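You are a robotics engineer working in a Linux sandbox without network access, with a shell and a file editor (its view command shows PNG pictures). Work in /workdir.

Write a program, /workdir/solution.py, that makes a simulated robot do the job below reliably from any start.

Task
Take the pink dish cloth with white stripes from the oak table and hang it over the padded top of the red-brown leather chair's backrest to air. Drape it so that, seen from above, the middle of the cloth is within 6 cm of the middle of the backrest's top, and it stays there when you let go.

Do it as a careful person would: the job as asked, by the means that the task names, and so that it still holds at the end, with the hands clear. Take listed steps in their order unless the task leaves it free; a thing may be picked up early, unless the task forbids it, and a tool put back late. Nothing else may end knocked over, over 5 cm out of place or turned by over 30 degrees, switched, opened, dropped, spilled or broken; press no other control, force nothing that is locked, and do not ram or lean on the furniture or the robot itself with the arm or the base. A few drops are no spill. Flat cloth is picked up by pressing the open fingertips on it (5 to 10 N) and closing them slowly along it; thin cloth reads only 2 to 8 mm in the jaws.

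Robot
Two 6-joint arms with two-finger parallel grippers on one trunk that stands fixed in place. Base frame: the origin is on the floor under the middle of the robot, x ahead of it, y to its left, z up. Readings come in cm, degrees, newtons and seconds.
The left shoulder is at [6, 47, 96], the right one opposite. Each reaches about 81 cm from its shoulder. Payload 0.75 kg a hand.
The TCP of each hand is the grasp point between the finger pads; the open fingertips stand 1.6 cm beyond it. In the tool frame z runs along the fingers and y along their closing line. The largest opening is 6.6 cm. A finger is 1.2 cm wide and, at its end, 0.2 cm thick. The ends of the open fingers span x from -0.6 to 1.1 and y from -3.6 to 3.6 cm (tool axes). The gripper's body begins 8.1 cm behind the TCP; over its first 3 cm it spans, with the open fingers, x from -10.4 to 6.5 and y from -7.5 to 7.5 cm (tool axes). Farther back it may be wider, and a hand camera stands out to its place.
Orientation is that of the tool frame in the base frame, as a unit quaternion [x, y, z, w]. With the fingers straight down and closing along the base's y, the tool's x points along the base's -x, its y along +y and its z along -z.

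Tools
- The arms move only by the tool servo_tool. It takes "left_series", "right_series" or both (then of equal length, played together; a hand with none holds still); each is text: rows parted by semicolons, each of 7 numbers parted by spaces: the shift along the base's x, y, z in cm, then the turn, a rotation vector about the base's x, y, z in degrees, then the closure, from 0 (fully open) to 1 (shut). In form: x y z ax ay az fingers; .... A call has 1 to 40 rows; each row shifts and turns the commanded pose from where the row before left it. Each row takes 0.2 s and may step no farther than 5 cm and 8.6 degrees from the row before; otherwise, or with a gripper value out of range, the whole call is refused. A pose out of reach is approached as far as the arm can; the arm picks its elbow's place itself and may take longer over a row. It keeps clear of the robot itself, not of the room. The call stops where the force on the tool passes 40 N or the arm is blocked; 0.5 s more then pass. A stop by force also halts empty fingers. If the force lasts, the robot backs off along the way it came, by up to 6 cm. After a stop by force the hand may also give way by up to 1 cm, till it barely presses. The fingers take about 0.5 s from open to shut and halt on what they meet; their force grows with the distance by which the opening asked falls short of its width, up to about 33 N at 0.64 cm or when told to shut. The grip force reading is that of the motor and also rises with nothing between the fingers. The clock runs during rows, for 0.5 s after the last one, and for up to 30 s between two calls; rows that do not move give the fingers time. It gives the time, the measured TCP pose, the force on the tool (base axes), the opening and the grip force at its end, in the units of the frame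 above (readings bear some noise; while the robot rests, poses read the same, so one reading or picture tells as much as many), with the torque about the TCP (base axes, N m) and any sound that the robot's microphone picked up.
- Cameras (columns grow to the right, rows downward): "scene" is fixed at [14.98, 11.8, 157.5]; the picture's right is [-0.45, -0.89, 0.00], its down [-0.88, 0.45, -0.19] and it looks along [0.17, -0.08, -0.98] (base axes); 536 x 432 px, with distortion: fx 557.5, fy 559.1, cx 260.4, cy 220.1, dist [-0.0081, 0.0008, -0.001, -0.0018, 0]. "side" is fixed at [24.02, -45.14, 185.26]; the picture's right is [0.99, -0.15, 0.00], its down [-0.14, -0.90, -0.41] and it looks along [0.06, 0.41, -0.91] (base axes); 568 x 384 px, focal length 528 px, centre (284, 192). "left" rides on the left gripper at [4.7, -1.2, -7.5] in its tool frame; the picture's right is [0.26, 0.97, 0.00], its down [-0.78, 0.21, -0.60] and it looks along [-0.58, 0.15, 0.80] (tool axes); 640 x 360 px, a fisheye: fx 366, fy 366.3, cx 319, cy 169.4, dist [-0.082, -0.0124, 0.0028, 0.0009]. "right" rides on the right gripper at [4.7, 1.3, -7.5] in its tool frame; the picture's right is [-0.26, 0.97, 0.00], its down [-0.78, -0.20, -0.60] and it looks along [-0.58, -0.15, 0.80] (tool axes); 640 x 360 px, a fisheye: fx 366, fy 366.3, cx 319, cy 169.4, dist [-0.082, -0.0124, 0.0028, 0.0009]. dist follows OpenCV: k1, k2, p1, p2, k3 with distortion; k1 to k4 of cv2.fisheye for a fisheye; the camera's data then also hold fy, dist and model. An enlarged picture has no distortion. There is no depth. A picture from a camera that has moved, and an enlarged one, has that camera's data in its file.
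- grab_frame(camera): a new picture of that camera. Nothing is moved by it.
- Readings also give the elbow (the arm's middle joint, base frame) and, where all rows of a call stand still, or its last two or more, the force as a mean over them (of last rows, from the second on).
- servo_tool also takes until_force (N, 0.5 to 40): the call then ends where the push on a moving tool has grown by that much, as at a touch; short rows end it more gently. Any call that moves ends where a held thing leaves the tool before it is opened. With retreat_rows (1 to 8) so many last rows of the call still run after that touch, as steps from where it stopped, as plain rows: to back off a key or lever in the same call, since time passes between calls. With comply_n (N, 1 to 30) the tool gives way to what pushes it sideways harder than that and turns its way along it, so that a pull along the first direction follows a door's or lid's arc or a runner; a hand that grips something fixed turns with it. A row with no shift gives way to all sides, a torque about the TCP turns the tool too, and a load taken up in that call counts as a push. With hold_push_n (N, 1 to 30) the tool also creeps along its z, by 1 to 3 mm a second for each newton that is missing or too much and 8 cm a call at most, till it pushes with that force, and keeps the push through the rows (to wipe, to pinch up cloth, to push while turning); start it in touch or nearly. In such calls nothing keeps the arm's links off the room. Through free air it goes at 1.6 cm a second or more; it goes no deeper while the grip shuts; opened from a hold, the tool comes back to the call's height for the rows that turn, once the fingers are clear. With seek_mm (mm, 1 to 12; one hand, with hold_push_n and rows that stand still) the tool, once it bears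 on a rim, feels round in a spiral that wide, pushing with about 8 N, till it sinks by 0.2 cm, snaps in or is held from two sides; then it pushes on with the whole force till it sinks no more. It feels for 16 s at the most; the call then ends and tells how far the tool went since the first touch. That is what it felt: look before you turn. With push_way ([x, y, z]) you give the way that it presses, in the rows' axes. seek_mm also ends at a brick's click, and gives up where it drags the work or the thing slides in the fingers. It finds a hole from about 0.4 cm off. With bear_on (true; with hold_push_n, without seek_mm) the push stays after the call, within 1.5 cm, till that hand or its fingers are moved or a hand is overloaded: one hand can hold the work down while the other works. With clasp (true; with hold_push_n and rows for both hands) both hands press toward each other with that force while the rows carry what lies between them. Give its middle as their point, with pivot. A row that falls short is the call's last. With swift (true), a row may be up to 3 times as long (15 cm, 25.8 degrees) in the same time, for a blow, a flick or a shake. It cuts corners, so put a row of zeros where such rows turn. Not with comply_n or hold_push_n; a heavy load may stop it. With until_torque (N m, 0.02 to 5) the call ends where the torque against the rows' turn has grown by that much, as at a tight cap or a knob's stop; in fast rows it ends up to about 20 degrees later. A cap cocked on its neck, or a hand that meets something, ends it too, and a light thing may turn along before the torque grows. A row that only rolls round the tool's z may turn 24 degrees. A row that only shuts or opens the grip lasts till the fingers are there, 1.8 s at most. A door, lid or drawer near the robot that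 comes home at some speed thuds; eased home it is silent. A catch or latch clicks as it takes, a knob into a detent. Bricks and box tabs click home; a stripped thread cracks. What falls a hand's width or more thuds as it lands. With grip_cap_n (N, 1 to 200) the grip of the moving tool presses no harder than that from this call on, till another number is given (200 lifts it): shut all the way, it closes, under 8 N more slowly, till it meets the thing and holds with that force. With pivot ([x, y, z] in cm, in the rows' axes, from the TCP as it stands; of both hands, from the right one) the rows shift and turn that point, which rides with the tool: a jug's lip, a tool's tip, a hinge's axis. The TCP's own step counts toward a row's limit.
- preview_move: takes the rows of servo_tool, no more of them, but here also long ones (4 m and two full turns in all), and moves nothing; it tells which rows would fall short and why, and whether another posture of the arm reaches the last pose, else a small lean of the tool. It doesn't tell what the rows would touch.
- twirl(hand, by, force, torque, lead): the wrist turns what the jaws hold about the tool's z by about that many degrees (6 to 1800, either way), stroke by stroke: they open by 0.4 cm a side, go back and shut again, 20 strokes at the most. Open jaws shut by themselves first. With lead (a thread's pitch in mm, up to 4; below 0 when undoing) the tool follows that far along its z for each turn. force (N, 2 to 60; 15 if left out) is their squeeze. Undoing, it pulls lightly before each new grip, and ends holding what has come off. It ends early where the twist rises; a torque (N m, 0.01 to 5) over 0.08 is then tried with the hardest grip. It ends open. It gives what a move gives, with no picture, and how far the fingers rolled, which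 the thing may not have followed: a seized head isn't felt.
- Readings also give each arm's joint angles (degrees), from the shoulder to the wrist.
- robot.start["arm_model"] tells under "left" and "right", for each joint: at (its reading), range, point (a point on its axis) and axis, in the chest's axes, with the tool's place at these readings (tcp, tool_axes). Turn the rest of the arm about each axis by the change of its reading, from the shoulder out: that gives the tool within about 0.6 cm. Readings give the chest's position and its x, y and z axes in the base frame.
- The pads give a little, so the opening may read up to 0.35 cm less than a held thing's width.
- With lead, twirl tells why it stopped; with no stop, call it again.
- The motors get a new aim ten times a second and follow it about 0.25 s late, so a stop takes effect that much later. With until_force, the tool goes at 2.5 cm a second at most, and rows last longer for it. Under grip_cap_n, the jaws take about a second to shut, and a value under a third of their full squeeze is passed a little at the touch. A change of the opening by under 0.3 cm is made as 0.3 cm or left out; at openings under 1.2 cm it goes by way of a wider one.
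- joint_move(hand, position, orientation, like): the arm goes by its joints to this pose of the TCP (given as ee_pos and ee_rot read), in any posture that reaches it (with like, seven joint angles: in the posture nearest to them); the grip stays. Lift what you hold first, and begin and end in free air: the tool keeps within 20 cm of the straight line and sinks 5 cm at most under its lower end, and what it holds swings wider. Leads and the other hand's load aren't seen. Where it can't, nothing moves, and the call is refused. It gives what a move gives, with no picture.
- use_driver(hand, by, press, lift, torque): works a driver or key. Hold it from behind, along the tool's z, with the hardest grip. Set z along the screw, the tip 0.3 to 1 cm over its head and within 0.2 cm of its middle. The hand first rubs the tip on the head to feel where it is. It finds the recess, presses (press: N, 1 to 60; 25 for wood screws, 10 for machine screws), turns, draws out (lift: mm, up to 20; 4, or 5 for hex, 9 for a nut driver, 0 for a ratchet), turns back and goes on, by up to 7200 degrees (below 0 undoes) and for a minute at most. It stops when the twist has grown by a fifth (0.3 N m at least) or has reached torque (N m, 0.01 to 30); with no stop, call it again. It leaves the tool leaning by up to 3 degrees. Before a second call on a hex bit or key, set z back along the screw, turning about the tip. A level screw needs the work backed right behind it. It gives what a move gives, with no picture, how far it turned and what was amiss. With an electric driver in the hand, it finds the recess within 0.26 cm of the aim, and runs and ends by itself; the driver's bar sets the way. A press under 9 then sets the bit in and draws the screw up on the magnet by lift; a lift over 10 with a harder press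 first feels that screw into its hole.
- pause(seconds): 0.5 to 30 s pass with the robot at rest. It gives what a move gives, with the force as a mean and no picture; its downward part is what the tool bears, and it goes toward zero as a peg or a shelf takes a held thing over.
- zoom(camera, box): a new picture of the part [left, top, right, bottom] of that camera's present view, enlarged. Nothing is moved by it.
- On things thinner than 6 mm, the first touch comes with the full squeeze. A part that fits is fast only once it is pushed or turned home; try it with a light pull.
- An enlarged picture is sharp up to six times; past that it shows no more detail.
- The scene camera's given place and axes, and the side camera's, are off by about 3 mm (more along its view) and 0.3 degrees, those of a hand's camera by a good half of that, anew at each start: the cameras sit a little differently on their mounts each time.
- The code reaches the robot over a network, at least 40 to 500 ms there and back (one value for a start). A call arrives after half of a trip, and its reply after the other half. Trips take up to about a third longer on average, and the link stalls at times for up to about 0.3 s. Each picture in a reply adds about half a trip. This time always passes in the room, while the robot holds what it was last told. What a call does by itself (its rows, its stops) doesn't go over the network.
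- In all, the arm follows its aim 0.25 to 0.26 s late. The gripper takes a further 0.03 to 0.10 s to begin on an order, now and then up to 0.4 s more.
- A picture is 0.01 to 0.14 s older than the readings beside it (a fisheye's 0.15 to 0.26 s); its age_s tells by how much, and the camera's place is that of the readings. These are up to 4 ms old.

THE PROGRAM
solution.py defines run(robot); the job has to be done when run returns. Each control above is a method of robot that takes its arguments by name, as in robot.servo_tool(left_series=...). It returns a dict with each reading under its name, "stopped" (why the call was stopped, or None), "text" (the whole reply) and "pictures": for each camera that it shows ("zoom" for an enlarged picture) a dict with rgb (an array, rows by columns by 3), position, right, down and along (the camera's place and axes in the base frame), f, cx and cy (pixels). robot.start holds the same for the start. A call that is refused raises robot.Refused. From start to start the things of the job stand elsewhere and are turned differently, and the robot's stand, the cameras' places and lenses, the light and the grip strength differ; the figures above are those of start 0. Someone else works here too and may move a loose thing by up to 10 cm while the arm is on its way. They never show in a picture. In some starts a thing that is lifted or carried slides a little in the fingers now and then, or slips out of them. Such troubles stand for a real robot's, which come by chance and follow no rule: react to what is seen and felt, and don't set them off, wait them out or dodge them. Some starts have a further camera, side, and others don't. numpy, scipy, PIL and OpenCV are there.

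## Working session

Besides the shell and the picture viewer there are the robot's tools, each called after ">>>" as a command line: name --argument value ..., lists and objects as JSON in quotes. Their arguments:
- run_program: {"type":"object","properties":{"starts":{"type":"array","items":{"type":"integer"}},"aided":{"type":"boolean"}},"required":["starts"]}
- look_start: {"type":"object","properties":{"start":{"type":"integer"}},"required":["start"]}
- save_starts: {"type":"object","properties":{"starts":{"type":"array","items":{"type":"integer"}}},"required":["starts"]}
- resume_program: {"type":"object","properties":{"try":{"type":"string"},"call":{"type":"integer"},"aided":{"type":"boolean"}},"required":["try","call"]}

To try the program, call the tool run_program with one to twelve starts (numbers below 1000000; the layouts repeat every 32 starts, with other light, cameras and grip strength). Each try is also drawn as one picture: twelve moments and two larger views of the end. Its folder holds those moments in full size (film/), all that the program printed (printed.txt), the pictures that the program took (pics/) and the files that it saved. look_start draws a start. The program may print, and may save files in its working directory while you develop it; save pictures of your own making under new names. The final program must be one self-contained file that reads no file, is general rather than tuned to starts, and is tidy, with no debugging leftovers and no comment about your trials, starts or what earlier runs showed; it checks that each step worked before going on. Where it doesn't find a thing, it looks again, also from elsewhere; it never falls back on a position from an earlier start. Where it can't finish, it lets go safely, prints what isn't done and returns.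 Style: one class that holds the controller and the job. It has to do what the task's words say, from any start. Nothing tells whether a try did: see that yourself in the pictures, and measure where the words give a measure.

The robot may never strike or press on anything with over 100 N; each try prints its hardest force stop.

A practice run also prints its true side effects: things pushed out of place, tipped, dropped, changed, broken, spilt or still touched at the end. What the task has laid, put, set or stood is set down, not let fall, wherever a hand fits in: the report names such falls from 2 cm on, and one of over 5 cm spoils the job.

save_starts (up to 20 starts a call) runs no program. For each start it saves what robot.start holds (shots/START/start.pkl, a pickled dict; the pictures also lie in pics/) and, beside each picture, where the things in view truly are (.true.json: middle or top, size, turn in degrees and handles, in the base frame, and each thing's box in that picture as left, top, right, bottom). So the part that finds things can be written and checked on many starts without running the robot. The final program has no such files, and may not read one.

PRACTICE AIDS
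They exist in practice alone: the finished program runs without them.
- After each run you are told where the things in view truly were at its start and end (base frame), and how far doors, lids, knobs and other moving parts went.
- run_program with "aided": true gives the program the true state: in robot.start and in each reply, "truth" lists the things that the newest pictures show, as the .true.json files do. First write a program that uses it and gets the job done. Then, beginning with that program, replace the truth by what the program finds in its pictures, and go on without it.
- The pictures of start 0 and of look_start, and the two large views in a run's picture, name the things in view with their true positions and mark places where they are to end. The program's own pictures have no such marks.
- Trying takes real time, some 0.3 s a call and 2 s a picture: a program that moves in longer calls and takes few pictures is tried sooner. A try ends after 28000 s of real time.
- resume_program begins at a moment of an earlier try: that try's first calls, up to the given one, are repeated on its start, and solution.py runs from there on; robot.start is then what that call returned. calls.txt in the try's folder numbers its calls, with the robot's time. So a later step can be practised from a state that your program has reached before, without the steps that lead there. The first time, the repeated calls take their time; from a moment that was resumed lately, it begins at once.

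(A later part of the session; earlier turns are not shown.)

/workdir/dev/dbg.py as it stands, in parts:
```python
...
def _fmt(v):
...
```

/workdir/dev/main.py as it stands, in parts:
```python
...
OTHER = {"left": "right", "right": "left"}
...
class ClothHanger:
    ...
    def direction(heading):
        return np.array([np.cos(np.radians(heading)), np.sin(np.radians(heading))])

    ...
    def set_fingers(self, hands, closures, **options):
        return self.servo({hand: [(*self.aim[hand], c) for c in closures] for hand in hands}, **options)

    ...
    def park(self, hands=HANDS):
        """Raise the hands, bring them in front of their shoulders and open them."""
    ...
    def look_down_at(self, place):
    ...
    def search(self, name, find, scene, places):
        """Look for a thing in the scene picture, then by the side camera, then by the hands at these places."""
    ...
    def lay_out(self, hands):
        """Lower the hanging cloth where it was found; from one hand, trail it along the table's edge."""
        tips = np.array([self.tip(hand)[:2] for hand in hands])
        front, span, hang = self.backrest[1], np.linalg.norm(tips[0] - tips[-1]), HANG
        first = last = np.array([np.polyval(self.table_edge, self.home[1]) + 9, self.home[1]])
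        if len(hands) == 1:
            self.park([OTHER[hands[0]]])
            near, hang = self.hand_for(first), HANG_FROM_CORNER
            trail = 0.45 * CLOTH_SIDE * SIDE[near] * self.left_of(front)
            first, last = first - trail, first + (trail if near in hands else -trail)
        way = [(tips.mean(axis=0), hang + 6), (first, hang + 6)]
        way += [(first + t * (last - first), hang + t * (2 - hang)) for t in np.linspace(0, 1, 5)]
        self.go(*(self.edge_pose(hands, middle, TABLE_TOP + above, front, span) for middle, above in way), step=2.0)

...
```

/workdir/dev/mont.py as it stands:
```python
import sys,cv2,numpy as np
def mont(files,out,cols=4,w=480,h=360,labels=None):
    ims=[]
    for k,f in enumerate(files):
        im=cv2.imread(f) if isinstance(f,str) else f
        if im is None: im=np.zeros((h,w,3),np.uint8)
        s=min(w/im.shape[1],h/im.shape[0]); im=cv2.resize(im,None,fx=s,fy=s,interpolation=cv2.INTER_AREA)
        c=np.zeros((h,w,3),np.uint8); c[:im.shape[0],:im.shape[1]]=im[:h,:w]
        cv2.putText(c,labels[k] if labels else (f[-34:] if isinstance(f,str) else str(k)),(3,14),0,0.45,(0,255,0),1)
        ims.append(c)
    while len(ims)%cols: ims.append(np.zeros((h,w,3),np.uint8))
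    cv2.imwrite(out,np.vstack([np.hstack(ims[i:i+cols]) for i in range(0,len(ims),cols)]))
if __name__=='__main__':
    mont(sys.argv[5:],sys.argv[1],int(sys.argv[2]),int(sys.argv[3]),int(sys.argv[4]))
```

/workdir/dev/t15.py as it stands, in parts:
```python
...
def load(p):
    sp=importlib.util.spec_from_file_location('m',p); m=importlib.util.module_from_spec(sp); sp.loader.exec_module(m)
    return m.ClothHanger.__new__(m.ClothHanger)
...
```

>>> run_program --starts '[64016,64006,332,327,96001,96005,96011,96018]'

```text
start 64016: the program ran to its end; ended at 120 s after 57 calls; force stops 0; side effects: none; picture: runs/044_start64016/film.png
truly, at the start (base frame, cm): dish cloth middle [56.9, 26.9, 76.1], its own corners [[72.8, 42.4, 76.1], [42.5, 42.7, 76.1], [41.7, 12.3, 76.1], [71.9, 12.1, 76.1]], 100% lying open; leather chair middle [41.7, 0.0, 38.2], turned 90.0 degrees; paper sheet middle [44.3, -9.1, 76.0], its own corners [[36.0, -24.3, 76.0], [54.0, -23.5, 76.0], [52.7, 6.1, 76.0], [34.7, 5.4, 76.0]], 100% lying open; yellow toy truck tipper bed middle [66.4, 5.9, 80.6], turned to -0.0 degrees (shut 0.0, open 55.0); rear wheels middle [66.1, 8.0, 77.7], turned to -0.0 degrees (shut 0.0, open 360.0); glue pack middle [56.4, -24.0, 81.7], turned -65.0 degrees; toy truck middle [66.7, 4.0, 80.4], turned -82.0 degrees; front wheels middle [67.3, -0.5, 77.7], turned to -0.0 degrees (shut 0.0, open 360.0); plastic tub middle [57.9, -29.0, 79.8], turned -90.0 degrees; masking tape roll middle [58.7, -30.8, 79.4], turned -90.0 degrees
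truly, at the end (base frame, cm): dish cloth middle [27.3, -0.4, 73.2], its own corners [[21.2, 14.3, 66.8], [32.5, 15.6, 67.0], [33.5, -13.9, 64.6], [21.4, -15.9, 69.2]], 42% lying open; leather chair middle [41.8, 0.0, 38.2], turned 90.0 degrees; glue pack middle [56.4, -24.0, 81.7], turned -65.0 degrees; masking tape roll middle [58.7, -30.8, 79.4], turned -90.0 degrees; plastic tub middle [57.9, -29.0, 79.8], turned -90.0 degrees; paper sheet middle [44.5, -9.0, 76.0], its own corners [[36.0, -24.2, 76.0], [54.0, -23.5, 76.0], [53.0, 6.1, 76.5], [35.0, 5.5, 76.0]], 100% lying open
truly, parts that move: yellow toy truck tipper bed turns from 0 (shut) to 55 (open) degrees: -0 at the start, -0 to -0 on the way, -0 at the end; rear wheels turns from 0 (shut) to 360 (open) degrees: -0 at the start, -0 to -0 on the way, -0 at the end; front wheels turns from 0 (shut) to 360 (open) degrees: -0 at the start, -0 to -0 on the way, -0 at the end
The cloth hangs over the middle of the backrest.

start 64006: the program ran to its end; ended at 156 s after 58 calls; force stops 0; side effects: none; picture: runs/044_start64006/film.png
truly, at the start (base frame, cm): dish cloth middle [56.9, 26.9, 76.1], its own corners [[72.8, 42.4, 76.1], [42.5, 42.7, 76.1], [41.7, 12.3, 76.1], [71.9, 12.1, 76.1]], 100% lying open; leather chair middle [41.7, 0.0, 38.2], turned 90.0 degrees; paper sheet middle [44.3, -9.1, 76.0], its own corners [[36.0, -24.3, 76.0], [54.0, -23.5, 76.0], [52.7, 6.1, 76.0], [34.7, 5.4, 76.0]], 100% lying open; glue pack middle [56.4, -24.0, 81.7], turned -65.0 degrees; plastic tub middle [57.9, -29.0, 79.8], turned -90.0 degrees; masking tape roll middle [58.7, -30.8, 79.4], turned -90.0 degrees
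truly, at the end (base frame, cm): dish cloth middle [27.8, -0.5, 73.0], its own corners [[21.4, 15.7, 70.0], [33.2, 14.1, 63.7], [32.7, -15.8, 65.3], [21.0, -14.5, 69.4]], 41% lying open; leather chair middle [41.8, 0.0, 38.2], turned 90.0 degrees; glue pack middle [56.4, -24.0, 81.7], turned -65.0 degrees; masking tape roll middle [58.7, -30.8, 79.4], turned -90.0 degrees; plastic tub middle [57.9, -29.0, 79.8], turned -90.0 degrees; paper sheet middle [44.6, -9.0, 76.0], its own corners [[36.0, -24.1, 76.0], [54.0, -23.5, 76.0], [53.2, 6.1, 76.4], [35.2, 5.6, 76.0]], 100% lying open
truly, parts that move: rear wheels turns from 0 (shut) to 360 (open) degrees: -0 at the start, -0 to 0.3 on the way, 0.3 at the end; yellow toy truck tipper bed turns from 0 (shut) to 55 (open) degrees: -0 at the start, -0 to -0 on the way, -0 at the end; front wheels turns from 0 (shut) to 360 (open) degrees: -0 at the start, -0 to 0.3 on the way, 0.3 at the end
The cloth hangs over the middle of the backrest.

start 332: the program ran to its end; ended at 130 s after 61 calls; force stops 0; side effects: none; picture: runs/044_start332/film.png
truly, at the start (base frame, cm): dish cloth middle [56.9, 21.9, 76.1], its own corners [[72.8, 37.4, 76.1], [42.5, 37.7, 76.1], [41.7, 7.3, 76.1], [71.9, 7.1, 76.1]], 100% lying open; leather chair middle [41.7, -5.0, 38.2], turned 90.0 degrees; glue pack middle [56.4, -29.0, 81.7], turned -65.0 degrees; paper sheet middle [44.3, -14.1, 76.0], its own corners [[36.0, -29.3, 76.0], [54.0, -28.5, 76.0], [52.7, 1.1, 76.0], [34.7, 0.4, 76.0]], 100% lying open; plastic tub middle [57.9, -34.0, 79.8], turned -90.0 degrees; masking tape roll middle [58.7, -35.8, 79.4], turned -90.0 degrees; yellow toy truck tipper bed middle [61.4, 0.9, 80.6],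 turned to -0.0 degrees (shut 0.0, open 55.0); rear wheels middle [61.1, 3.0, 77.7], turned to -0.0 degrees (shut 0.0, open 360.0); toy truck middle [61.7, -1.0, 80.4], turned -82.0 degrees; front wheels middle [62.3, -5.5, 77.7], turned to -0.0 degrees (shut 0.0, open 360.0); small speaker middle [72.0, -40.8, 81.5], turned -90.0 degrees; silver tinsel bag middle [79.4, -31.4, 81.7]; cleaner bottle middle [81.1, -20.1, 84.0], turned -80.0 degrees
truly, at the end (base frame, cm): dish cloth middle [27.5, -5.0, 73.1], its own corners [[21.5, 11.4, 69.1], [32.2, 9.4, 64.7], [33.5, -20.3, 65.7], [21.7, -18.9, 68.2]], 42% lying open; leather chair middle [41.7, -5.0, 38.2], turned 90.0 degrees; glue pack middle [56.4, -29.0, 81.7], turned -65.0 degrees; masking tape roll middle [58.7, -35.8, 79.4], turned -90.0 degrees; plastic tub middle [57.9, -34.0, 79.8], turned -90.0 degrees; paper sheet middle [44.4, -14.1, 76.0], its own corners [[36.0, -29.3, 76.0], [54.0, -28.5, 76.0], [52.7, 1.1, 76.5], [34.8, 0.4, 76.0]], 100% lying open
truly, parts that move: yellow toy truck tipper bed turns from 0 (shut) to 55 (open) degrees: -0 at the start, -0 to -0 on the way, -0 at the end; rear wheels turns from 0 (shut) to 360 (open) degrees: -0 at the start, -0 to -0 on the way, -0 at the end; front wheels turns from 0 (shut) to 360 (open) degrees: -0 at the start, -0 to -0 on the way, -0 at the end
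The cloth hangs over the middle of the backrest.

start 327: the program ran to its end; ended at 148 s after 62 calls; force stops 0; side effects: none; picture: runs/044_start327/film.png
truly, at the start (base frame, cm): dish cloth middle [56.9, 26.9, 76.1], its own corners [[72.8, 42.4, 76.1], [42.5, 42.7, 76.1], [41.7, 12.3, 76.1], [71.9, 12.0, 76.1]], 100% lying open; leather chair middle [41.7, 0.0, 38.2], turned 90.0 degrees; paper sheet middle [44.3, -9.1, 76.0], its own corners [[36.0, -24.3, 76.0], [54.0, -23.5, 76.0], [52.7, 6.1, 76.0], [34.7, 5.3, 76.0]], 100% lying open; glue pack middle [56.4, -24.0, 81.7], turned -65.0 degrees; plastic tub middle [57.9, -29.0, 79.8], turned -90.0 degrees; masking tape roll middle [58.7, -30.8, 79.4], turned -90.0 degrees; yellow toy truck tipper bed middle [77.6, 12.1, 80.6], turned to -0.0 degrees (shut 0.0, open 55.0); rear wheels middle [77.3, 14.1, 77.7], turned to -0.0 degrees (shut 0.0, open 360.0); toy truck middle [77.9, 10.2, 80.4], turned -82.0 degrees; front wheels middle [78.5, 5.7, 77.7], turned to -0.0 degrees (shut 0.0, open 360.0)
truly, at the end (base frame, cm): dish cloth middle [28.1, 0.1, 72.7], its own corners [[21.0, 16.4, 70.9], [32.5, 15.0, 62.7], [33.0, -15.1, 63.5], [21.0, -13.9, 70.3]], 42% lying open; leather chair middle [41.8, 0.0, 38.2], turned 90.0 degrees; glue pack middle [56.4, -24.0, 81.7], turned -65.0 degrees; masking tape roll middle [58.7, -30.8, 79.4], turned -90.0 degrees; plastic tub middle [57.9, -29.0, 79.8], turned -90.0 degrees; paper sheet middle [44.5, -9.0, 76.0], its own corners [[36.0, -24.1, 76.0], [54.0, -23.5, 76.0], [52.9, 6.1, 76.5], [35.0, 5.5, 76.0]], 100% lying open
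truly, parts that move: yellow toy truck tipper bed turns from 0 (shut) to 55 (open) degrees: -0 at the start, -0 to -0 on the way, -0 at the end; rear wheels turns from 0 (shut) to 360 (open) degrees: -0 at the start, -0 to -0 on the way, -0 at the end; front wheels turns from 0 (shut) to 360 (open) degrees: -0 at the start, -0 to -0 on the way, -0 at the end
The cloth hangs over the middle of the backrest.

start 96001: the program ran to its end; ended at 155 s after 60 calls; force stops 0; side effects: none; picture: runs/044_start96001/film.png
truly, at the start (base frame, cm): dish cloth middle [56.9, 26.9, 76.1], its own corners [[72.8, 42.4, 76.1], [42.5, 42.7, 76.1], [41.7, 12.3, 76.1], [71.9, 12.0, 76.1]], 100% lying open; leather chair middle [41.7, 0.0, 38.2], turned 90.0 degrees; paper sheet middle [44.3, -9.1, 76.0], its own corners [[36.0, -24.3, 76.0], [54.0, -23.5, 76.0], [52.7, 6.1, 76.0], [34.7, 5.3, 76.0]], 100% lying open; glue pack middle [56.4, -24.0, 81.7], turned -65.0 degrees; plastic tub middle [57.9, -29.0, 79.8], turned -90.0 degrees; masking tape roll middle [58.7, -30.8, 79.4], turned -90.0 degrees
truly, at the end (base frame, cm): dish cloth middle [28.0, 0.9, 72.9], its own corners [[21.3, 16.9, 70.0], [32.5, 15.9, 63.7], [33.5, -14.0, 63.8], [21.0, -13.5, 70.0]], 42% lying open; leather chair middle [41.7, 0.0, 38.2], turned 90.0 degrees; glue pack middle [56.4, -24.0, 81.7], turned -65.0 degrees; masking tape roll middle [58.7, -30.8, 79.4], turned -90.0 degrees; plastic tub middle [57.9, -29.0, 79.8], turned -90.0 degrees; paper sheet middle [44.5, -9.0, 76.0], its own corners [[36.0, -24.1, 76.0], [54.0, -23.5, 76.0], [53.0, 6.1, 76.5], [35.1, 5.6, 76.0]], 100% lying open
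The cloth hangs over the middle of the backrest.

start 96005: the program ran to its end; ended at 129 s after 64 calls; force stops 0; side effects: none; picture: runs/044_start96005/film.png
truly, at the start (base frame, cm): dish cloth middle [56.9, 21.9, 76.1], its own corners [[72.8, 37.4, 76.1], [42.5, 37.7, 76.1], [41.7, 7.3, 76.1], [71.9, 7.1, 76.1]], 100% lying open; leather chair middle [41.7, -5.0, 38.2], turned 90.0 degrees; glue pack middle [56.4, -29.0, 81.7], turned -65.0 degrees; paper sheet middle [44.3, -14.1, 76.0], its own corners [[36.0, -29.3, 76.0], [54.0, -28.5, 76.0], [52.7, 1.1, 76.0], [34.7, 0.4, 76.0]], 100% lying open; plastic tub middle [57.9, -34.0, 79.8], turned -90.0 degrees; masking tape roll middle [58.7, -35.8, 79.4], turned -90.0 degrees; small speaker middle [72.0, -40.8, 81.5], turned -90.0 degrees; silver tinsel bag middle [79.4, -31.4, 81.7]; cleaner bottle middle [81.1, -20.1, 84.0], turned -80.0 degrees
truly, at the end (base frame, cm): dish cloth middle [27.2, -4.2, 73.3], its own corners [[21.0, 14.4, 71.1], [32.7, 8.0, 63.4], [33.9, -21.4, 69.7], [21.3, -15.4, 65.3]], 43% lying open; leather chair middle [41.8, -5.0, 38.2], turned 90.0 degrees; glue pack middle [56.4, -29.0, 81.7], turned -65.0 degrees; masking tape roll middle [58.7, -35.8, 79.4], turned -90.0 degrees; plastic tub middle [57.9, -34.0, 79.8], turned -90.0 degrees; paper sheet middle [44.4, -14.1, 76.0], its own corners [[36.1, -29.3, 76.0], [54.0, -28.5, 76.0], [52.8, 1.1, 76.5], [34.8, 0.4, 76.0]], 100% lying open
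truly, parts that move: rear wheels turns from 0 (shut) to 360 (open) degrees: -0 at the start, -0 to -0 on the way, -0 at the end; yellow toy truck tipper bed turns from 0 (shut) to 55 (open) degrees: -0 at the start, -0 to -0 on the way, -0 at the end; front wheels turns from 0 (shut) to 360 (open) degrees: -0 at the start, -0 to -0 on the way, -0 at the end
The cloth hangs over the middle of the backrest.

start 96011: the program ran to its end; ended at 129 s after 55 calls; force stops 0; side effects: none; picture: runs/044_start96011/film.png
truly, at the start (base frame, cm): dish cloth middle [56.9, 21.9, 76.1], its own corners [[72.8, 37.4, 76.1], [42.5, 37.7, 76.1], [41.7, 7.3, 76.1], [71.9, 7.0, 76.1]], 100% lying open; leather chair middle [41.7, -5.0, 38.2], turned 90.0 degrees; paper sheet middle [44.3, -14.1, 76.0], its own corners [[36.0, -29.3, 76.0], [54.0, -28.5, 76.0], [52.7, 1.1, 76.0], [34.7, 0.3, 76.0]], 100% lying open; yellow toy truck tipper bed middle [72.6, 0.9, 80.6], turned to -0.0 degrees (shut 0.0, open 55.0); rear wheels middle [72.3, 2.9, 77.7], turned to -0.0 degrees (shut 0.0, open 360.0); glue pack middle [56.4, -29.0, 81.7], turned -65.0 degrees; toy truck middle [72.9, -1.0, 80.4], turned -82.0 degrees; front wheels middle [73.5, -5.5, 77.7], turned to -0.0 degrees (shut 0.0, open 360.0); plastic tub middle [57.9, -34.0, 79.8], turned -90.0 degrees; masking tape roll middle [58.7, -35.8, 79.4], turned -90.0 degrees
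truly, at the end (base frame, cm): dish cloth middle [27.2, -5.2, 73.2], its own corners [[21.1, 10.1, 67.3], [33.0, 10.3, 66.7], [33.0, -19.6, 65.7], [21.1, -20.1, 68.3]], 42% lying open; leather chair middle [41.7, -5.0, 38.2], turned 90.0 degrees; glue pack middle [56.4, -29.0, 81.7], turned -65.0 degrees; masking tape roll middle [58.7, -35.8, 79.4], turned -90.0 degrees; plastic tub middle [57.9, -34.0, 79.8], turned -90.0 degrees; paper sheet middle [44.6, -14.0, 76.0], its own corners [[36.0, -29.1, 76.0], [54.0, -28.6, 76.0], [53.1, 1.1, 76.4], [35.2, 0.6, 76.0]], 100% lying open
truly, parts that move: yellow toy truck tipper bed turns from 0 (shut) to 55 (open) degrees: -0 at the start, -0 to -0 on the way, -0 at the end; rear wheels turns from 0 (shut) to 360 (open) degrees: -0 at the start, -0 to -0 on the way, -0 at the end; front wheels turns from 0 (shut) to 360 (open) degrees: -0 at the start, -0 to -0 on the way, -0 at the end
The cloth hangs over the middle of the backrest.

start 96018: the program ran to its end; ended at 127 s after 58 calls; force stops 0; side effects: none; picture: runs/044_start96018/film.png
truly, at the start (base frame, cm): dish cloth middle [61.9, 21.9, 76.1], its own corners [[77.8, 37.4, 76.1], [47.5, 37.7, 76.1], [46.7, 7.3, 76.1], [76.9, 7.1, 76.1]], 100% lying open; leather chair middle [46.7, -5.0, 38.2], turned 90.0 degrees; paper sheet middle [49.3, -14.1, 76.0], its own corners [[41.0, -29.3, 76.0], [59.0, -28.5, 76.0], [57.7, 1.1, 76.0], [39.7, 0.4, 76.0]], 100% lying open; glue pack middle [61.4, -29.0, 81.7], turned -65.0 degrees; plastic tub middle [62.9, -34.0, 79.8], turned -90.0 degrees; masking tape roll middle [63.7, -35.8, 79.4], turned -90.0 degrees; small speaker middle [77.0, -40.8, 81.5], turned -90.0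 degrees; silver tinsel bag middle [84.4, -31.4, 81.7]; cleaner bottle middle [86.1, -20.1, 84.0], turned -80.0 degrees
truly, at the end (base frame, cm): dish cloth middle [33.0, -5.6, 72.8], its own corners [[26.0, 9.9, 69.8], [37.2, 9.8, 63.7], [38.9, -20.0, 63.2], [26.3, -20.4, 70.7]], 42% lying open; leather chair middle [46.8, -5.0, 38.2], turned 90.0 degrees; glue pack middle [61.4, -29.0, 81.7], turned -65.0 degrees; masking tape roll middle [63.7, -35.8, 79.4], turned -90.0 degrees; plastic tub middle [62.9, -34.0, 79.8], turned -90.0 degrees; paper sheet middle [49.7, -13.8, 76.0], its own corners [[40.9, -28.8, 76.0], [58.9, -28.5, 76.0], [58.4, 1.2, 76.5], [40.4, 0.9, 76.0]], 100% lying open
The cloth hangs over the middle of the backrest.
```

```bash
cd /workdir && cp dev/main.py dev/main_v7.py && python3 dev/mont.py dev/m.png 4 400 290 $(for d in runs/044_*; do ls $d/film/*.png | tail -1; done); for d in runs/044_*; do echo $d; grep -A1 ">> drape" $d/log.txt | grep -o "g0\.[0-9]*/[0-9]*N" | tr '\n' ' '; grep -c "STOP" $d/log.txt; done; sed -n '/>> drape/,$p' runs/044_start96005/log.txt | cut -c1-230
```

```text
runs/044_start327
g0.22/17N g0.22/17N 0
runs/044_start332
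g0.21/26N g0.63/17N 0
runs/044_start64006
g0.17/33N g0.28/33N 0
runs/044_start64016
g0.20/28N g0.19/33N 0
runs/044_start96001
g0.19/28N g0.22/29N 0
runs/044_start96005
g0.22/33N g0.19/33N 0
runs/044_start96011
g0.20/33N g0.20/31N 0
runs/044_start96018
g0.51/20N g0.20/20N 0
>> drape [True]
     t90 n26 l aim[ 46.7  33.3 106.5] tip[ 46.8  33.3 106.5] [-95.0, -8.0, -3.0] r-2.5 z106.54 F[-12.   3. -11.] g0.22/33N r aim[ 44.5   9.5 106.5] tip[ 44.5   9.8 103.1] [73.0, -55.0, 3.0] r1.8 z103.09 F[ 2.  4. -5.] g0.19/33N  
     pic scene
   follow_backrest = [[26.5, -5.13], [1.0, -0.0]]
     t94 n15 l aim[ 42.5   6.9 106.5] tip[ 42.6   7.  107.3] [-83.0, -25.0, -2.0] r-1.4 z107.28 F[-5.  4. -0.] g0.19/33N r aim[ 42.5 -17.1 106.5] tip[ 43.  -16.5 105.3] [90.0, -7.0, 2.0] r2.3 z105.35 F[20. 16.  9.] g0.19/33N  
     t95 n3 l aim[ 42.5   6.9 104.5] tip[ 42.5   6.8 104.7] [-84.0, -23.0, -1.0] r-1.3 z104.71 F[ 4. -3.  9.] g0.19/33N  
     t104 n40 l aim[19.8  6.9 91.1] tip[19.6  6.7 91.5] [-90.0, -8.0, -1.0] r-1.2 z91.52 F[ 0. -5.  7.] g0.19/33N r aim[ 19.7 -17.1  91.1] tip[ 19.8 -17.   91.9] [90.0, -8.0, 0.0] r0.5 z91.90 F[1. 2. 7.] g0.19/33N  
     t105 n3 l aim[19.8  6.9 88.5] tip[19.7  6.6 89. ] [-90.0, -8.0, -1.0] r-1.2 z89.05 F[ 0. -4.  6.] g0.19/33N r aim[ 19.7 -17.1  88.5] tip[ 19.8 -16.9  89.4] [90.0, -8.0, 0.0] r0.5 z89.40 F[0. 2. 6.] g0.19/33N  
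     t110 n24 l aim[33.4  6.9 78. ] tip[33.3  6.8 78.3] [-90.0, -8.0, -1.0] r-1.3 z78.30 F[ 4. -4.  5.] g0.19/33N r aim[ 33.4 -17.1  78. ] tip[ 33.4 -17.1  78.9] [90.0, -8.0, 1.0] r0.6 z78.88 F[3. 3. 6.] g0.19/33N  
     t111 n2 l aim[33.4  6.9 77.5] tip[33.3  6.8 77.6] [-90.0, -8.0, -1.0] r-1.3 z77.56 F[ 3. -4.  5.] g0.19/33N r aim[ 33.4 -17.1  77.5] tip[ 33.4 -17.1  77.4] [90.0, -8.0, 1.0] r0.6 z77.42 F[3. 3. 7.] g0.19/33N  
     t114 n8 l aim[33.4  6.9 73.3] tip[33.3  6.9 73.2] [-90.0, -8.0, -2.0] r-1.5 z73.24 F[-0. -0.  5.] g0.19/33N r aim[ 33.4 -17.1  73.3] tip[ 33.7 -17.1  73.6] [90.0, -8.0, 0.0] r0.1 z73.58 F[ 2. -2.  8.] g0.17/33N  
     t115 n3 l aim[33.4  6.9 73.3] tip[33.5  6.9 73.2] [-90.0, -8.0, -1.0] r-1.3 z73.21 F[ 4. -3.  5.] g1.25/0N r aim[ 33.4 -17.1  73.3] tip[ 34.  -17.1  73.5] [90.0, -8.0, -0.0] r-0.2 z73.51 F[7. 1. 8.] g1.15/0N  
     t120 n23 l aim[35.9  6.9 83.5] tip[35.1  7.5 81.1] [-90.0, -6.0, -3.0] r-3.2 z81.10 F[-3.  3. -9.] g1.30/0N r aim[ 35.9 -17.1  83.5] tip[ 35.  -17.5  81.5] [90.0, -6.0, 3.0] r2.5 z81.49 F[-2. -1. -9.] g1.27/0N  
>> survey []
     t124 n15 l aim[ 28.  42. 100.] tip[28.3 41.6 99.9] [-30.0, -0.0, -1.0] r-1.2 z99.89 F[12. -3.  4.] g1.30/0N r aim[ 28. -42. 100.] tip[ 28.2 -41.8  99.5] [31.0, -0.0, 1.0] r0.9 z99.53 F[11.  3.  2.] g1.27/0N  
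     t125 n2 l aim[ 28.  42. 100.] tip[28.2 41.7 99.8] [-30.0, -0.0, -1.0] r-1.3 z99.84 F[11. -3.  2.] g6.60/0N r aim[ 28. -42. 100.] tip[ 28.1 -41.9  99.6] [30.0, 0.0, 1.0] r1.0 z99.56 F[10.  3.  3.] g6.60/0N  
     pic scene
   follow_backrest = [[26.5, -5.13], [1.0, -0.0]]
   find_cloth = {'middle': [26.72, -4.0], 'flat': False, 'inward': [1.0, 0.03]}
   survey = {'middle': [26.72, -4.0], 'flat': False, 'inward': [1.0, 0.03]}
>> finish [{'middle': [26.72, -4.0], 'flat': False, 'inward': [1.0, 0.03]}]
   find_fold = None
>> survey []
     pic scene
   follow_backrest = [[26.5, -5.13], [1.0, -0.0]]
   find_cloth = {'middle': [26.71, -4.01], 'flat': False, 'inward': [1.0, 0.03]}
   survey = {'middle': [26.71, -4.01], 'flat': False, 'inward': [1.0, 0.03]}
The cloth hangs over the middle of the backrest.
```

View /workdir/dev/m.png

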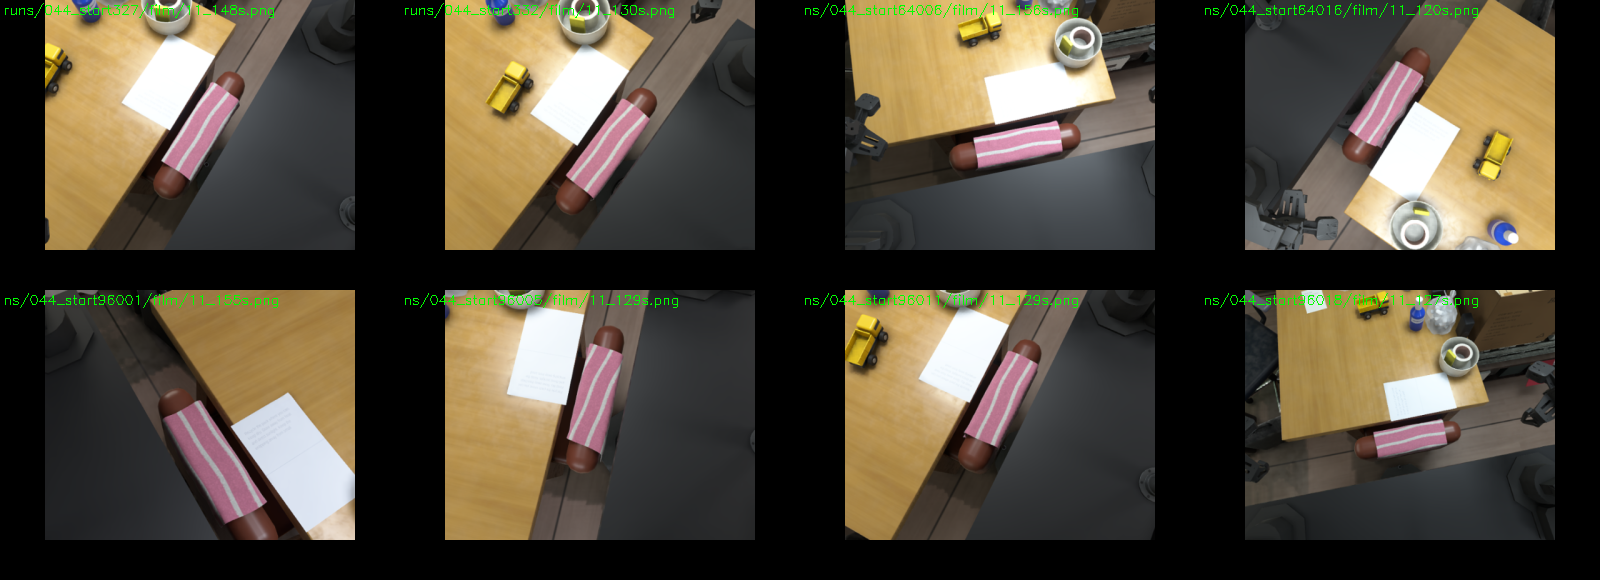

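```bash
cd /workdir && python3 - <<'E'
s=open('dev/main.py').read()
a='''            self.park([OTHER[hands[0]]])
'''
b='''            self.set_fingers([OTHER[hands[0]]], [0.0] * 2)
            self.park([OTHER[hands[0]]])
'''
assert a in s
if b not in s: s=s.replace(a,b)
open('dev/main.py','w').write(s)
E
cat > dev/f4.py <<'E'

_survey = ClothHanger.survey
_search = ClothHanger.search
def _sv(self):
    first = self.home is None
    cloth = _survey(self)
    if first:
        k = int(round(self.robot.start['left_ee_pos'][0] * 100)) + int(round(self.robot.start['right_ee_pos'][1] * 100))
        off = 10 * self.direction(45 * (k % 8))
        print('FAKE offset', off)
        cloth = {**cloth, 'points': cloth['points'] + off, 'middle': cloth['middle'] + off}
    return cloth
ClothHanger.survey = _sv
def _se(self, name, find, scene, places):
    r = _search(self, name, find, scene, places)
    if name != 'cloth':
        print('HANDCAM', name, _fmt(r), [_fmt(find(self.look_down_at(np.array(p)))) for p in places])
    return r
ClothHanger.search = _se
E
cat dev/main.py dev/dbg.py dev/f4.py > solution.py
python3 - <<'E'
import pickle,glob
for f in sorted(glob.glob('/workdir/shots/*/start.pkl'),key=lambda f:int(f.split('/')[-2])):
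    s=pickle.load(open(f,'rb')); k=int(round(s['left_ee_pos'][0]*100))+int(round(s['right_ee_pos'][1]*100))
    print(f.split('/')[-2],45*(k%8),end='; ')
E
```

```text
0 180; 1 270; 2 225; 3 315; 4 225; 5 90; 6 90; 7 45; 8 135; 9 180; 10 315; 11 225; 12 270; 13 0; 14 225; 15 135; 16 0; 17 0; 18 270; 19 135; 320 180; 321 180; 322 225; 323 315; 324 225; 325 180; 326 315; 327 180; 328 180; 329 135; 330 180; 331 270; 332 135; 333 135; 334 135; 335 0; 336 315; 337 45; 338 135; 339 270; 64000 0; 64001 270; 64002 0; 64003 90; 64004 180; 64005 225; 64006 315; 64007 90; 64008 45; 64009 315; 64010 180; 64011 0; 64012 135; 64013 135; 64014 180; 64015 135; 64016 0; 64017 315; 64018 315; 64019 45; 
```

>>> run_program --starts '[1,5,9,13,7,11]' --aided true

```text
start 1: the program ran to its end; ended at 155 s after 73 calls; force stops 0; side effects: none; picture: runs/045_start1/film.png
truly, at the start (base frame, cm): dish cloth middle [56.9, 26.9, 76.1], its own corners [[72.8, 42.4, 76.1], [42.5, 42.7, 76.1], [41.7, 12.3, 76.1], [71.9, 12.0, 76.1]], 100% lying open; leather chair middle [41.7, 0.0, 38.2], turned 90.0 degrees; paper sheet middle [44.3, -9.1, 76.0], its own corners [[36.0, -24.3, 76.0], [54.0, -23.5, 76.0], [52.7, 6.1, 76.0], [34.7, 5.3, 76.0]], 100% lying open; glue pack middle [56.4, -24.0, 81.7], turned -65.0 degrees; plastic tub middle [57.9, -29.0, 79.8], turned -90.0 degrees; masking tape roll middle [58.7, -30.8, 79.4], turned -90.0 degrees; small speaker middle [72.0, -35.8, 81.5], turned -90.0 degrees; silver tinsel bag middle [79.4, -26.4, 81.7]
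truly, at the end (base frame, cm): dish cloth middle [27.9, 0.1, 72.9], its own corners [[21.2, 15.9, 69.9], [32.8, 15.3, 63.8], [32.9, -14.7, 63.7], [20.9, -14.3, 70.0]], 42% lying open; leather chair middle [41.8, 0.0, 38.2], turned 90.0 degrees; glue pack middle [56.4, -24.0, 81.7], turned -65.0 degrees; masking tape roll middle [58.7, -30.8, 79.4], turned -90.0 degrees; plastic tub middle [57.9, -29.0, 79.8], turned -90.0 degrees; paper sheet middle [44.5, -9.0, 76.0], its own corners [[36.0, -24.1, 76.0], [54.0, -23.5, 76.0], [53.0, 6.1, 76.5], [35.0, 5.5, 76.0]], 100% lying open
HANDCAM backrest [[27.0, 0.25], [1.0, 0.0]] [[[25.12, -2.53], [1.0, -0.02]], [[28.75, -1.13], [1.0, -0.0]]]
HANDCAM table [0.0, 36.25] [[0.08, 33.0], [0.0, 36.25]]
FAKE offset [ -0. -10.]
The cloth hangs over the middle of the backrest.

start 5: the program ran to its end; ended at 132 s after 60 calls; force stops 0; side effects: none; picture: runs/045_start5/film.png
truly, at the start (base frame, cm): dish cloth middle [56.9, 21.9, 76.1], its own corners [[72.8, 37.4, 76.1], [42.5, 37.7, 76.1], [41.7, 7.3, 76.1], [71.9, 7.1, 76.1]], 100% lying open; leather chair middle [41.7, -5.0, 38.2], turned 90.0 degrees; glue pack middle [56.4, -29.0, 81.7], turned -65.0 degrees; paper sheet middle [44.3, -14.1, 76.0], its own corners [[36.0, -29.3, 76.0], [54.0, -28.5, 76.0], [52.7, 1.1, 76.0], [34.7, 0.4, 76.0]], 100% lying open; plastic tub middle [57.9, -34.0, 79.8], turned -90.0 degrees; masking tape roll middle [58.7, -35.8, 79.4], turned -90.0 degrees; small speaker middle [72.0, -40.8, 81.5], turned -90.0 degrees; silver tinsel bag middle [79.4, -31.4, 81.7]; cleaner bottle middle [81.1, -20.1, 84.0], turned -80.0 degrees
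truly, at the end (base frame, cm): dish cloth middle [27.2, -3.5, 73.3], its own corners [[21.3, 13.9, 69.3], [33.2, 10.0, 64.5], [33.9, -19.6, 68.1], [21.3, -16.3, 66.4]], 42% lying open; leather chair middle [41.8, -5.0, 38.2], turned 90.0 degrees; glue pack middle [56.4, -29.0, 81.7], turned -65.0 degrees; masking tape roll middle [58.7, -35.8, 79.4], turned -90.0 degrees; plastic tub middle [57.9, -34.0, 79.8], turned -90.0 degrees; paper sheet middle [44.4, -14.1, 76.0], its own corners [[36.0, -29.3, 76.0], [54.0, -28.5, 76.0], [52.7, 1.1, 76.4], [34.7, 0.4, 76.0]], 100% lying open
truly, parts that move: rear wheels turns from 0 (shut) to 360 (open) degrees: -0 at the start, -0 to -0 on the way, -0 at the end; yellow toy truck tipper bed turns from 0 (shut) to 55 (open) degrees: -0 at the start, -0 to -0 on the way, -0 at the end; front wheels turns from 0 (shut) to 360 (open) degrees: -0 at the start, -0 to -0 on the way, -0 at the end
HANDCAM backrest [[26.5, -4.5], [1.0, 0.0]] [None, [[23.05, -2.63], [1.0, 0.03]]]
HANDCAM table [-0.0, 35.75] [[0.04, 36.25], [0.23, 30.5]]
FAKE offset [ 0. 10.]
The cloth hangs over the middle of the backrest.

start 9: the program ran to its end; ended at 157 s after 82 calls; force stops 0; side effects: none; picture: runs/045_start9/film.png
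truly, at the start (base frame, cm): dish cloth middle [56.9, 26.9, 76.1], its own corners [[72.8, 42.4, 76.1], [42.5, 42.7, 76.1], [41.7, 12.3, 76.1], [71.9, 12.1, 76.1]], 100% lying open; leather chair middle [41.7, 0.0, 38.2], turned 90.0 degrees; paper sheet middle [44.3, -9.1, 76.0], its own corners [[36.0, -24.3, 76.0], [54.0, -23.5, 76.0], [52.7, 6.1, 76.0], [34.7, 5.4, 76.0]], 100% lying open; glue pack middle [56.4, -24.0, 81.7], turned -65.0 degrees; plastic tub middle [57.9, -29.0, 79.8], turned -90.0 degrees; masking tape roll middle [58.7, -30.8, 79.4], turned -90.0 degrees; small speaker middle [72.0, -35.8, 81.5], turned -90.0 degrees; cleaner bottle middle [81.1, -15.1, 84.0], turned -80.0 degrees; silver tinsel bag middle [79.4, -26.4, 81.7]
truly, at the end (base frame, cm): dish cloth middle [27.3, -1.4, 73.2], its own corners [[21.4, 14.3, 68.0], [32.1, 13.5, 66.9], [33.2, -16.0, 65.5], [21.0, -15.9, 68.3]], 42% lying open; leather chair middle [41.8, 0.0, 38.2], turned 90.0 degrees; glue pack middle [56.4, -24.0, 81.7], turned -65.0 degrees; masking tape roll middle [58.7, -30.8, 79.4], turned -90.0 degrees; plastic tub middle [57.9, -29.0, 79.8], turned -90.0 degrees; paper sheet middle [44.6, -9.0, 76.0], its own corners [[36.0, -24.1, 76.0], [54.0, -23.5, 76.0], [53.1, 6.1, 76.5], [35.2, 5.6, 76.0]], 100% lying open
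truly, parts that move: yellow toy truck tipper bed turns from 0 (shut) to 55 (open) degrees: -0 at the start, -0 to -0 on the way, -0 at the end; rear wheels turns from 0 (shut) to 360 (open) degrees: -0 at the start, -0 to -0 on the way, -0 at the end; front wheels turns from 0 (shut) to 360 (open) degrees: -0 at the start, -0 to -0 on the way, -0 at the end
HANDCAM backrest [[26.1, -0.63], [1.0, 0.01]] [[[25.99, -1.89], [1.0, 0.03]], [[29.44, -3.93], [1.0, 0.08]]]
HANDCAM table [-0.01, 35.85] [[0.01, 33.85], [-0.05, 36.1]]
FAKE offset [-10.   0.]
The cloth hangs over the middle of the backrest.

start 13: the program ran to its end; ended at 187 s after 85 calls; force stops 0; side effects: none; picture: runs/045_start13/film.png
truly, at the start (base frame, cm): dish cloth middle [56.9, 21.9, 76.1], its own corners [[72.8, 37.4, 76.1], [42.5, 37.7, 76.1], [41.7, 7.3, 76.1], [71.9, 7.1, 76.1]], 100% lying open; leather chair middle [41.7, -5.0, 38.2], turned 90.0 degrees; glue pack middle [56.4, -29.0, 81.7], turned -65.0 degrees; paper sheet middle [44.3, -14.1, 76.0], its own corners [[36.0, -29.3, 76.0], [54.0, -28.5, 76.0], [52.7, 1.1, 76.0], [34.7, 0.4, 76.0]], 100% lying open; plastic tub middle [57.9, -34.0, 79.8], turned -90.0 degrees; masking tape roll middle [58.7, -35.8, 79.4], turned -90.0 degrees; small speaker middle [72.0, -40.8, 81.5], turned -90.0 degrees; silver tinsel bag middle [79.4, -31.4, 81.7]; cleaner bottle middle [81.1, -20.1, 84.0], turned -80.0 degrees
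truly, at the end (base frame, cm): dish cloth middle [27.7, -3.7, 73.1], its own corners [[20.8, 13.7, 71.1], [33.2, 9.5, 62.8], [33.3, -20.0, 66.8], [21.1, -16.3, 67.6]], 42% lying open; leather chair middle [41.8, -5.0, 38.2], turned 90.0 degrees; glue pack middle [56.3, -29.0, 81.7], turned -65.0 degrees; masking tape roll middle [58.7, -35.8, 79.4], turned -90.0 degrees; plastic tub middle [57.8, -34.0, 79.8], turned -90.0 degrees; paper sheet middle [44.5, -13.8, 76.1], its own corners [[35.8, -28.8, 76.0], [53.8, -28.5, 76.0], [53.2, 1.2, 76.6], [35.2, 0.9, 76.1]], 100% lying open
truly, parts that move: yellow toy truck tipper bed turns from 0 (shut) to 55 (open) degrees: -0 at the start, -0 to -0 on the way, -0 at the end; rear wheels turns from 0 (shut) to 360 (open) degrees: -0 at the start, -0 to -0 on the way, -0 at the end; front wheels turns from 0 (shut) to 360 (open) degrees: -0 at the start, -0 to -0 on the way, -0 at the end
HANDCAM backrest [[27.37, -5.26], [1.0, 0.01]] [[[28.06, -9.14], [1.0, 0.02]], [[26.69, -4.43], [1.0, -0.07]]]
HANDCAM table [0.0, 36.62] [[0.01, 36.12], [0.08, 36.62]]
FAKE offset [10.  0.]
The cloth hangs over the middle of the backrest.

start 7: the program ran to its end; ended at 172 s after 88 calls; force stops 0; side effects: none; picture: runs/045_start7/film.png
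truly, at the start (base frame, cm): dish cloth middle [56.9, 26.9, 76.1], its own corners [[72.8, 42.4, 76.1], [42.5, 42.7, 76.1], [41.7, 12.3, 76.1], [71.9, 12.0, 76.1]], 100% lying open; leather chair middle [41.7, 0.0, 38.2], turned 90.0 degrees; paper sheet middle [44.3, -9.1, 76.0], its own corners [[36.0, -24.3, 76.0], [54.0, -23.5, 76.0], [52.7, 6.1, 76.0], [34.7, 5.3, 76.0]], 100% lying open; glue pack middle [56.4, -24.0, 81.7], turned -65.0 degrees; plastic tub middle [57.9, -29.0, 79.8], turned -90.0 degrees; masking tape roll middle [58.7, -30.8, 79.4], turned -90.0 degrees; small speaker middle [72.0, -35.8, 81.5], turned -90.0 degrees; yellow toy truck tipper bed middle [77.6, 12.1, 80.6], turned to -0.0 degrees (shut 0.0, open 55.0); rear wheels middle [77.3, 14.1, 77.7], turned to -0.0 degrees (shut 0.0, open 360.0); toy truck middle [77.9, 10.2, 80.4], turned -82.0 degrees; silver tinsel bag middle [79.4, -26.4, 81.7]; cleaner bottle middle [81.1, -15.1, 84.0], turned -80.0 degrees
truly, at the end (base frame, cm): dish cloth middle [27.5, 0.5, 73.1], its own corners [[21.1, 16.8, 69.3], [31.9, 15.1, 64.7], [33.7, -14.8, 65.6], [21.2, -13.4, 68.3]], 42% lying open; leather chair middle [41.7, 0.0, 38.2], turned 90.0 degrees; glue pack middle [56.4, -24.0, 81.7], turned -65.0 degrees; masking tape roll middle [58.7, -30.8, 79.4], turned -90.0 degrees; plastic tub middle [57.9, -29.0, 79.8], turned -90.0 degrees; paper sheet middle [44.5, -9.0, 76.0], its own corners [[36.0, -24.1, 76.0], [54.0, -23.5, 76.0], [53.0, 6.1, 76.5], [35.0, 5.5, 76.0]], 100% lying open
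truly, parts that move: yellow toy truck tipper bed turns from 0 (shut) to 55 (open) degrees: -0 at the start, -0 to -0 on the way, -0 at the end; rear wheels turns from 0 (shut) to 360 (open) degrees: -0 at the start, -0 to -0 on the way, -0 at the end; front wheels turns from 0 (shut) to 360 (open) degrees: -0 at the start, -0 to -0 on the way, -0 at the end
HANDCAM backrest [[26.25, -0.75], [1.0, 0.0]] [[[25.25, -7.75], [1.0, 0.0]], [[26.33, 3.23], [1.0, 0.02]]]
HANDCAM table [0.01, 35.75] [[-0.01, 34.25], [0.22, 29.5]]
FAKE offset [7.1 7.1]
The cloth hangs over the middle of the backrest.

start 11: the program ran to its end; ended at 118 s after 58 calls; force stops 0; side effects: none; picture: runs/045_start11/film.png
truly, at the start (base frame, cm): dish cloth middle [56.9, 21.9, 76.1], its own corners [[72.8, 37.4, 76.1], [42.5, 37.7, 76.1], [41.7, 7.3, 76.1], [71.9, 7.1, 76.1]], 100% lying open; leather chair middle [41.7, -5.0, 38.2], turned 90.0 degrees; glue pack middle [56.4, -29.0, 81.7], turned -65.0 degrees; plastic tub middle [57.9, -34.0, 79.8], turned -90.0 degrees; masking tape roll middle [58.7, -35.8, 79.4], turned -90.0 degrees; paper sheet middle [44.3, -14.1, 76.0], its own corners [[36.0, -29.3, 76.0], [54.0, -28.5, 76.0], [52.7, 1.1, 76.0], [34.7, 0.4, 76.0]], 100% lying open; small speaker middle [72.0, -40.8, 81.5], turned -90.0 degrees; yellow toy truck tipper bed middle [72.6, 0.9, 80.6], turned to -0.0 degrees (shut 0.0, open 55.0); silver tinsel bag middle [79.4, -31.4, 81.7]; rear wheels middle [72.3, 3.0, 77.7], turned to -0.0 degrees (shut 0.0, open 360.0); toy truck middle [72.9, -1.0, 80.4], turned -82.0 degrees; cleaner bottle middle [81.1, -20.1, 84.0], turned -80.0 degrees; front wheels middle [73.5, -5.5, 77.7], turned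 to -0.0 degrees (shut 0.0, open 360.0)
truly, at the end (base frame, cm): dish cloth middle [26.8, -3.8, 73.3], its own corners [[21.2, 13.9, 68.8], [32.8, 9.4, 65.4], [34.3, -20.1, 69.6], [21.2, -16.3, 65.1]], 42% lying open; leather chair middle [41.8, -5.0, 38.2], turned 90.0 degrees; glue pack middle [56.4, -29.0, 81.7], turned -65.0 degrees; masking tape roll middle [58.7, -35.8, 79.4], turned -90.0 degrees; plastic tub middle [57.9, -34.0, 79.8], turned -90.0 degrees; paper sheet middle [44.4, -14.0, 76.0], its own corners [[36.0, -29.2, 76.0], [54.0, -28.5, 76.0], [52.8, 1.1, 76.5], [34.8, 0.4, 76.0]], 100% lying open
truly, parts that move: yellow toy truck tipper bed turns from 0 (shut) to 55 (open) degrees: -0 at the start, -0 to -0 on the way, -0 at the end; rear wheels turns from 0 (shut) to 360 (open) degrees: -0 at the start, -0 to -0 on the way, -0 at the end; front wheels turns from 0 (shut) to 360 (open) degrees: -0 at the start, -0 to -0 on the way, -0 at the end
HANDCAM backrest [[26.37, -4.75], [1.0, -0.01]] [[[20.65, -10.83], [1.0, -0.04]], [[24.61, -2.75], [1.0, -0.01]]]
HANDCAM table [0.01, 35.87] [[0.09, 30.37], [0.23, 30.87]]
FAKE offset [-7.1 -7.1]
The cloth hangs over the middle of the backrest.
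```

```bash
cd /workdir && cp dev/main.py solution.py && cp dev/main.py dev/main_v8.py && awk 'length>120' solution.py; wc -l solution.py; python3 -m pyflakes solution.py 2>&1 | head; python3 - <<'E'
import re,ast
s=open('/workdir/solution.py').read(); ast.parse(s)
for n in re.findall(r'def (\w+)',s)+re.findall(r'^([A-Z_]+) =',s,re.M):
    if len(re.findall(r'\b'+n+r'\b',s))<2: print('unused',n)
print([l for l in s.split('\n') if re.search(r'truth|open\(|pickle|print\(',l)])
E
```

```text
704 solution.py
python3.13: No module named pyflakes
unused __init__
['            print("The cloth hangs over the middle of the backrest.")', '            print("Not fully done: the cloth is on the middle of the backrest, but rumpled rather than spread.")', '                print("Setback:", problem)', '        print("Not done: the cloth is not hung over the backrest;", problem)']
```

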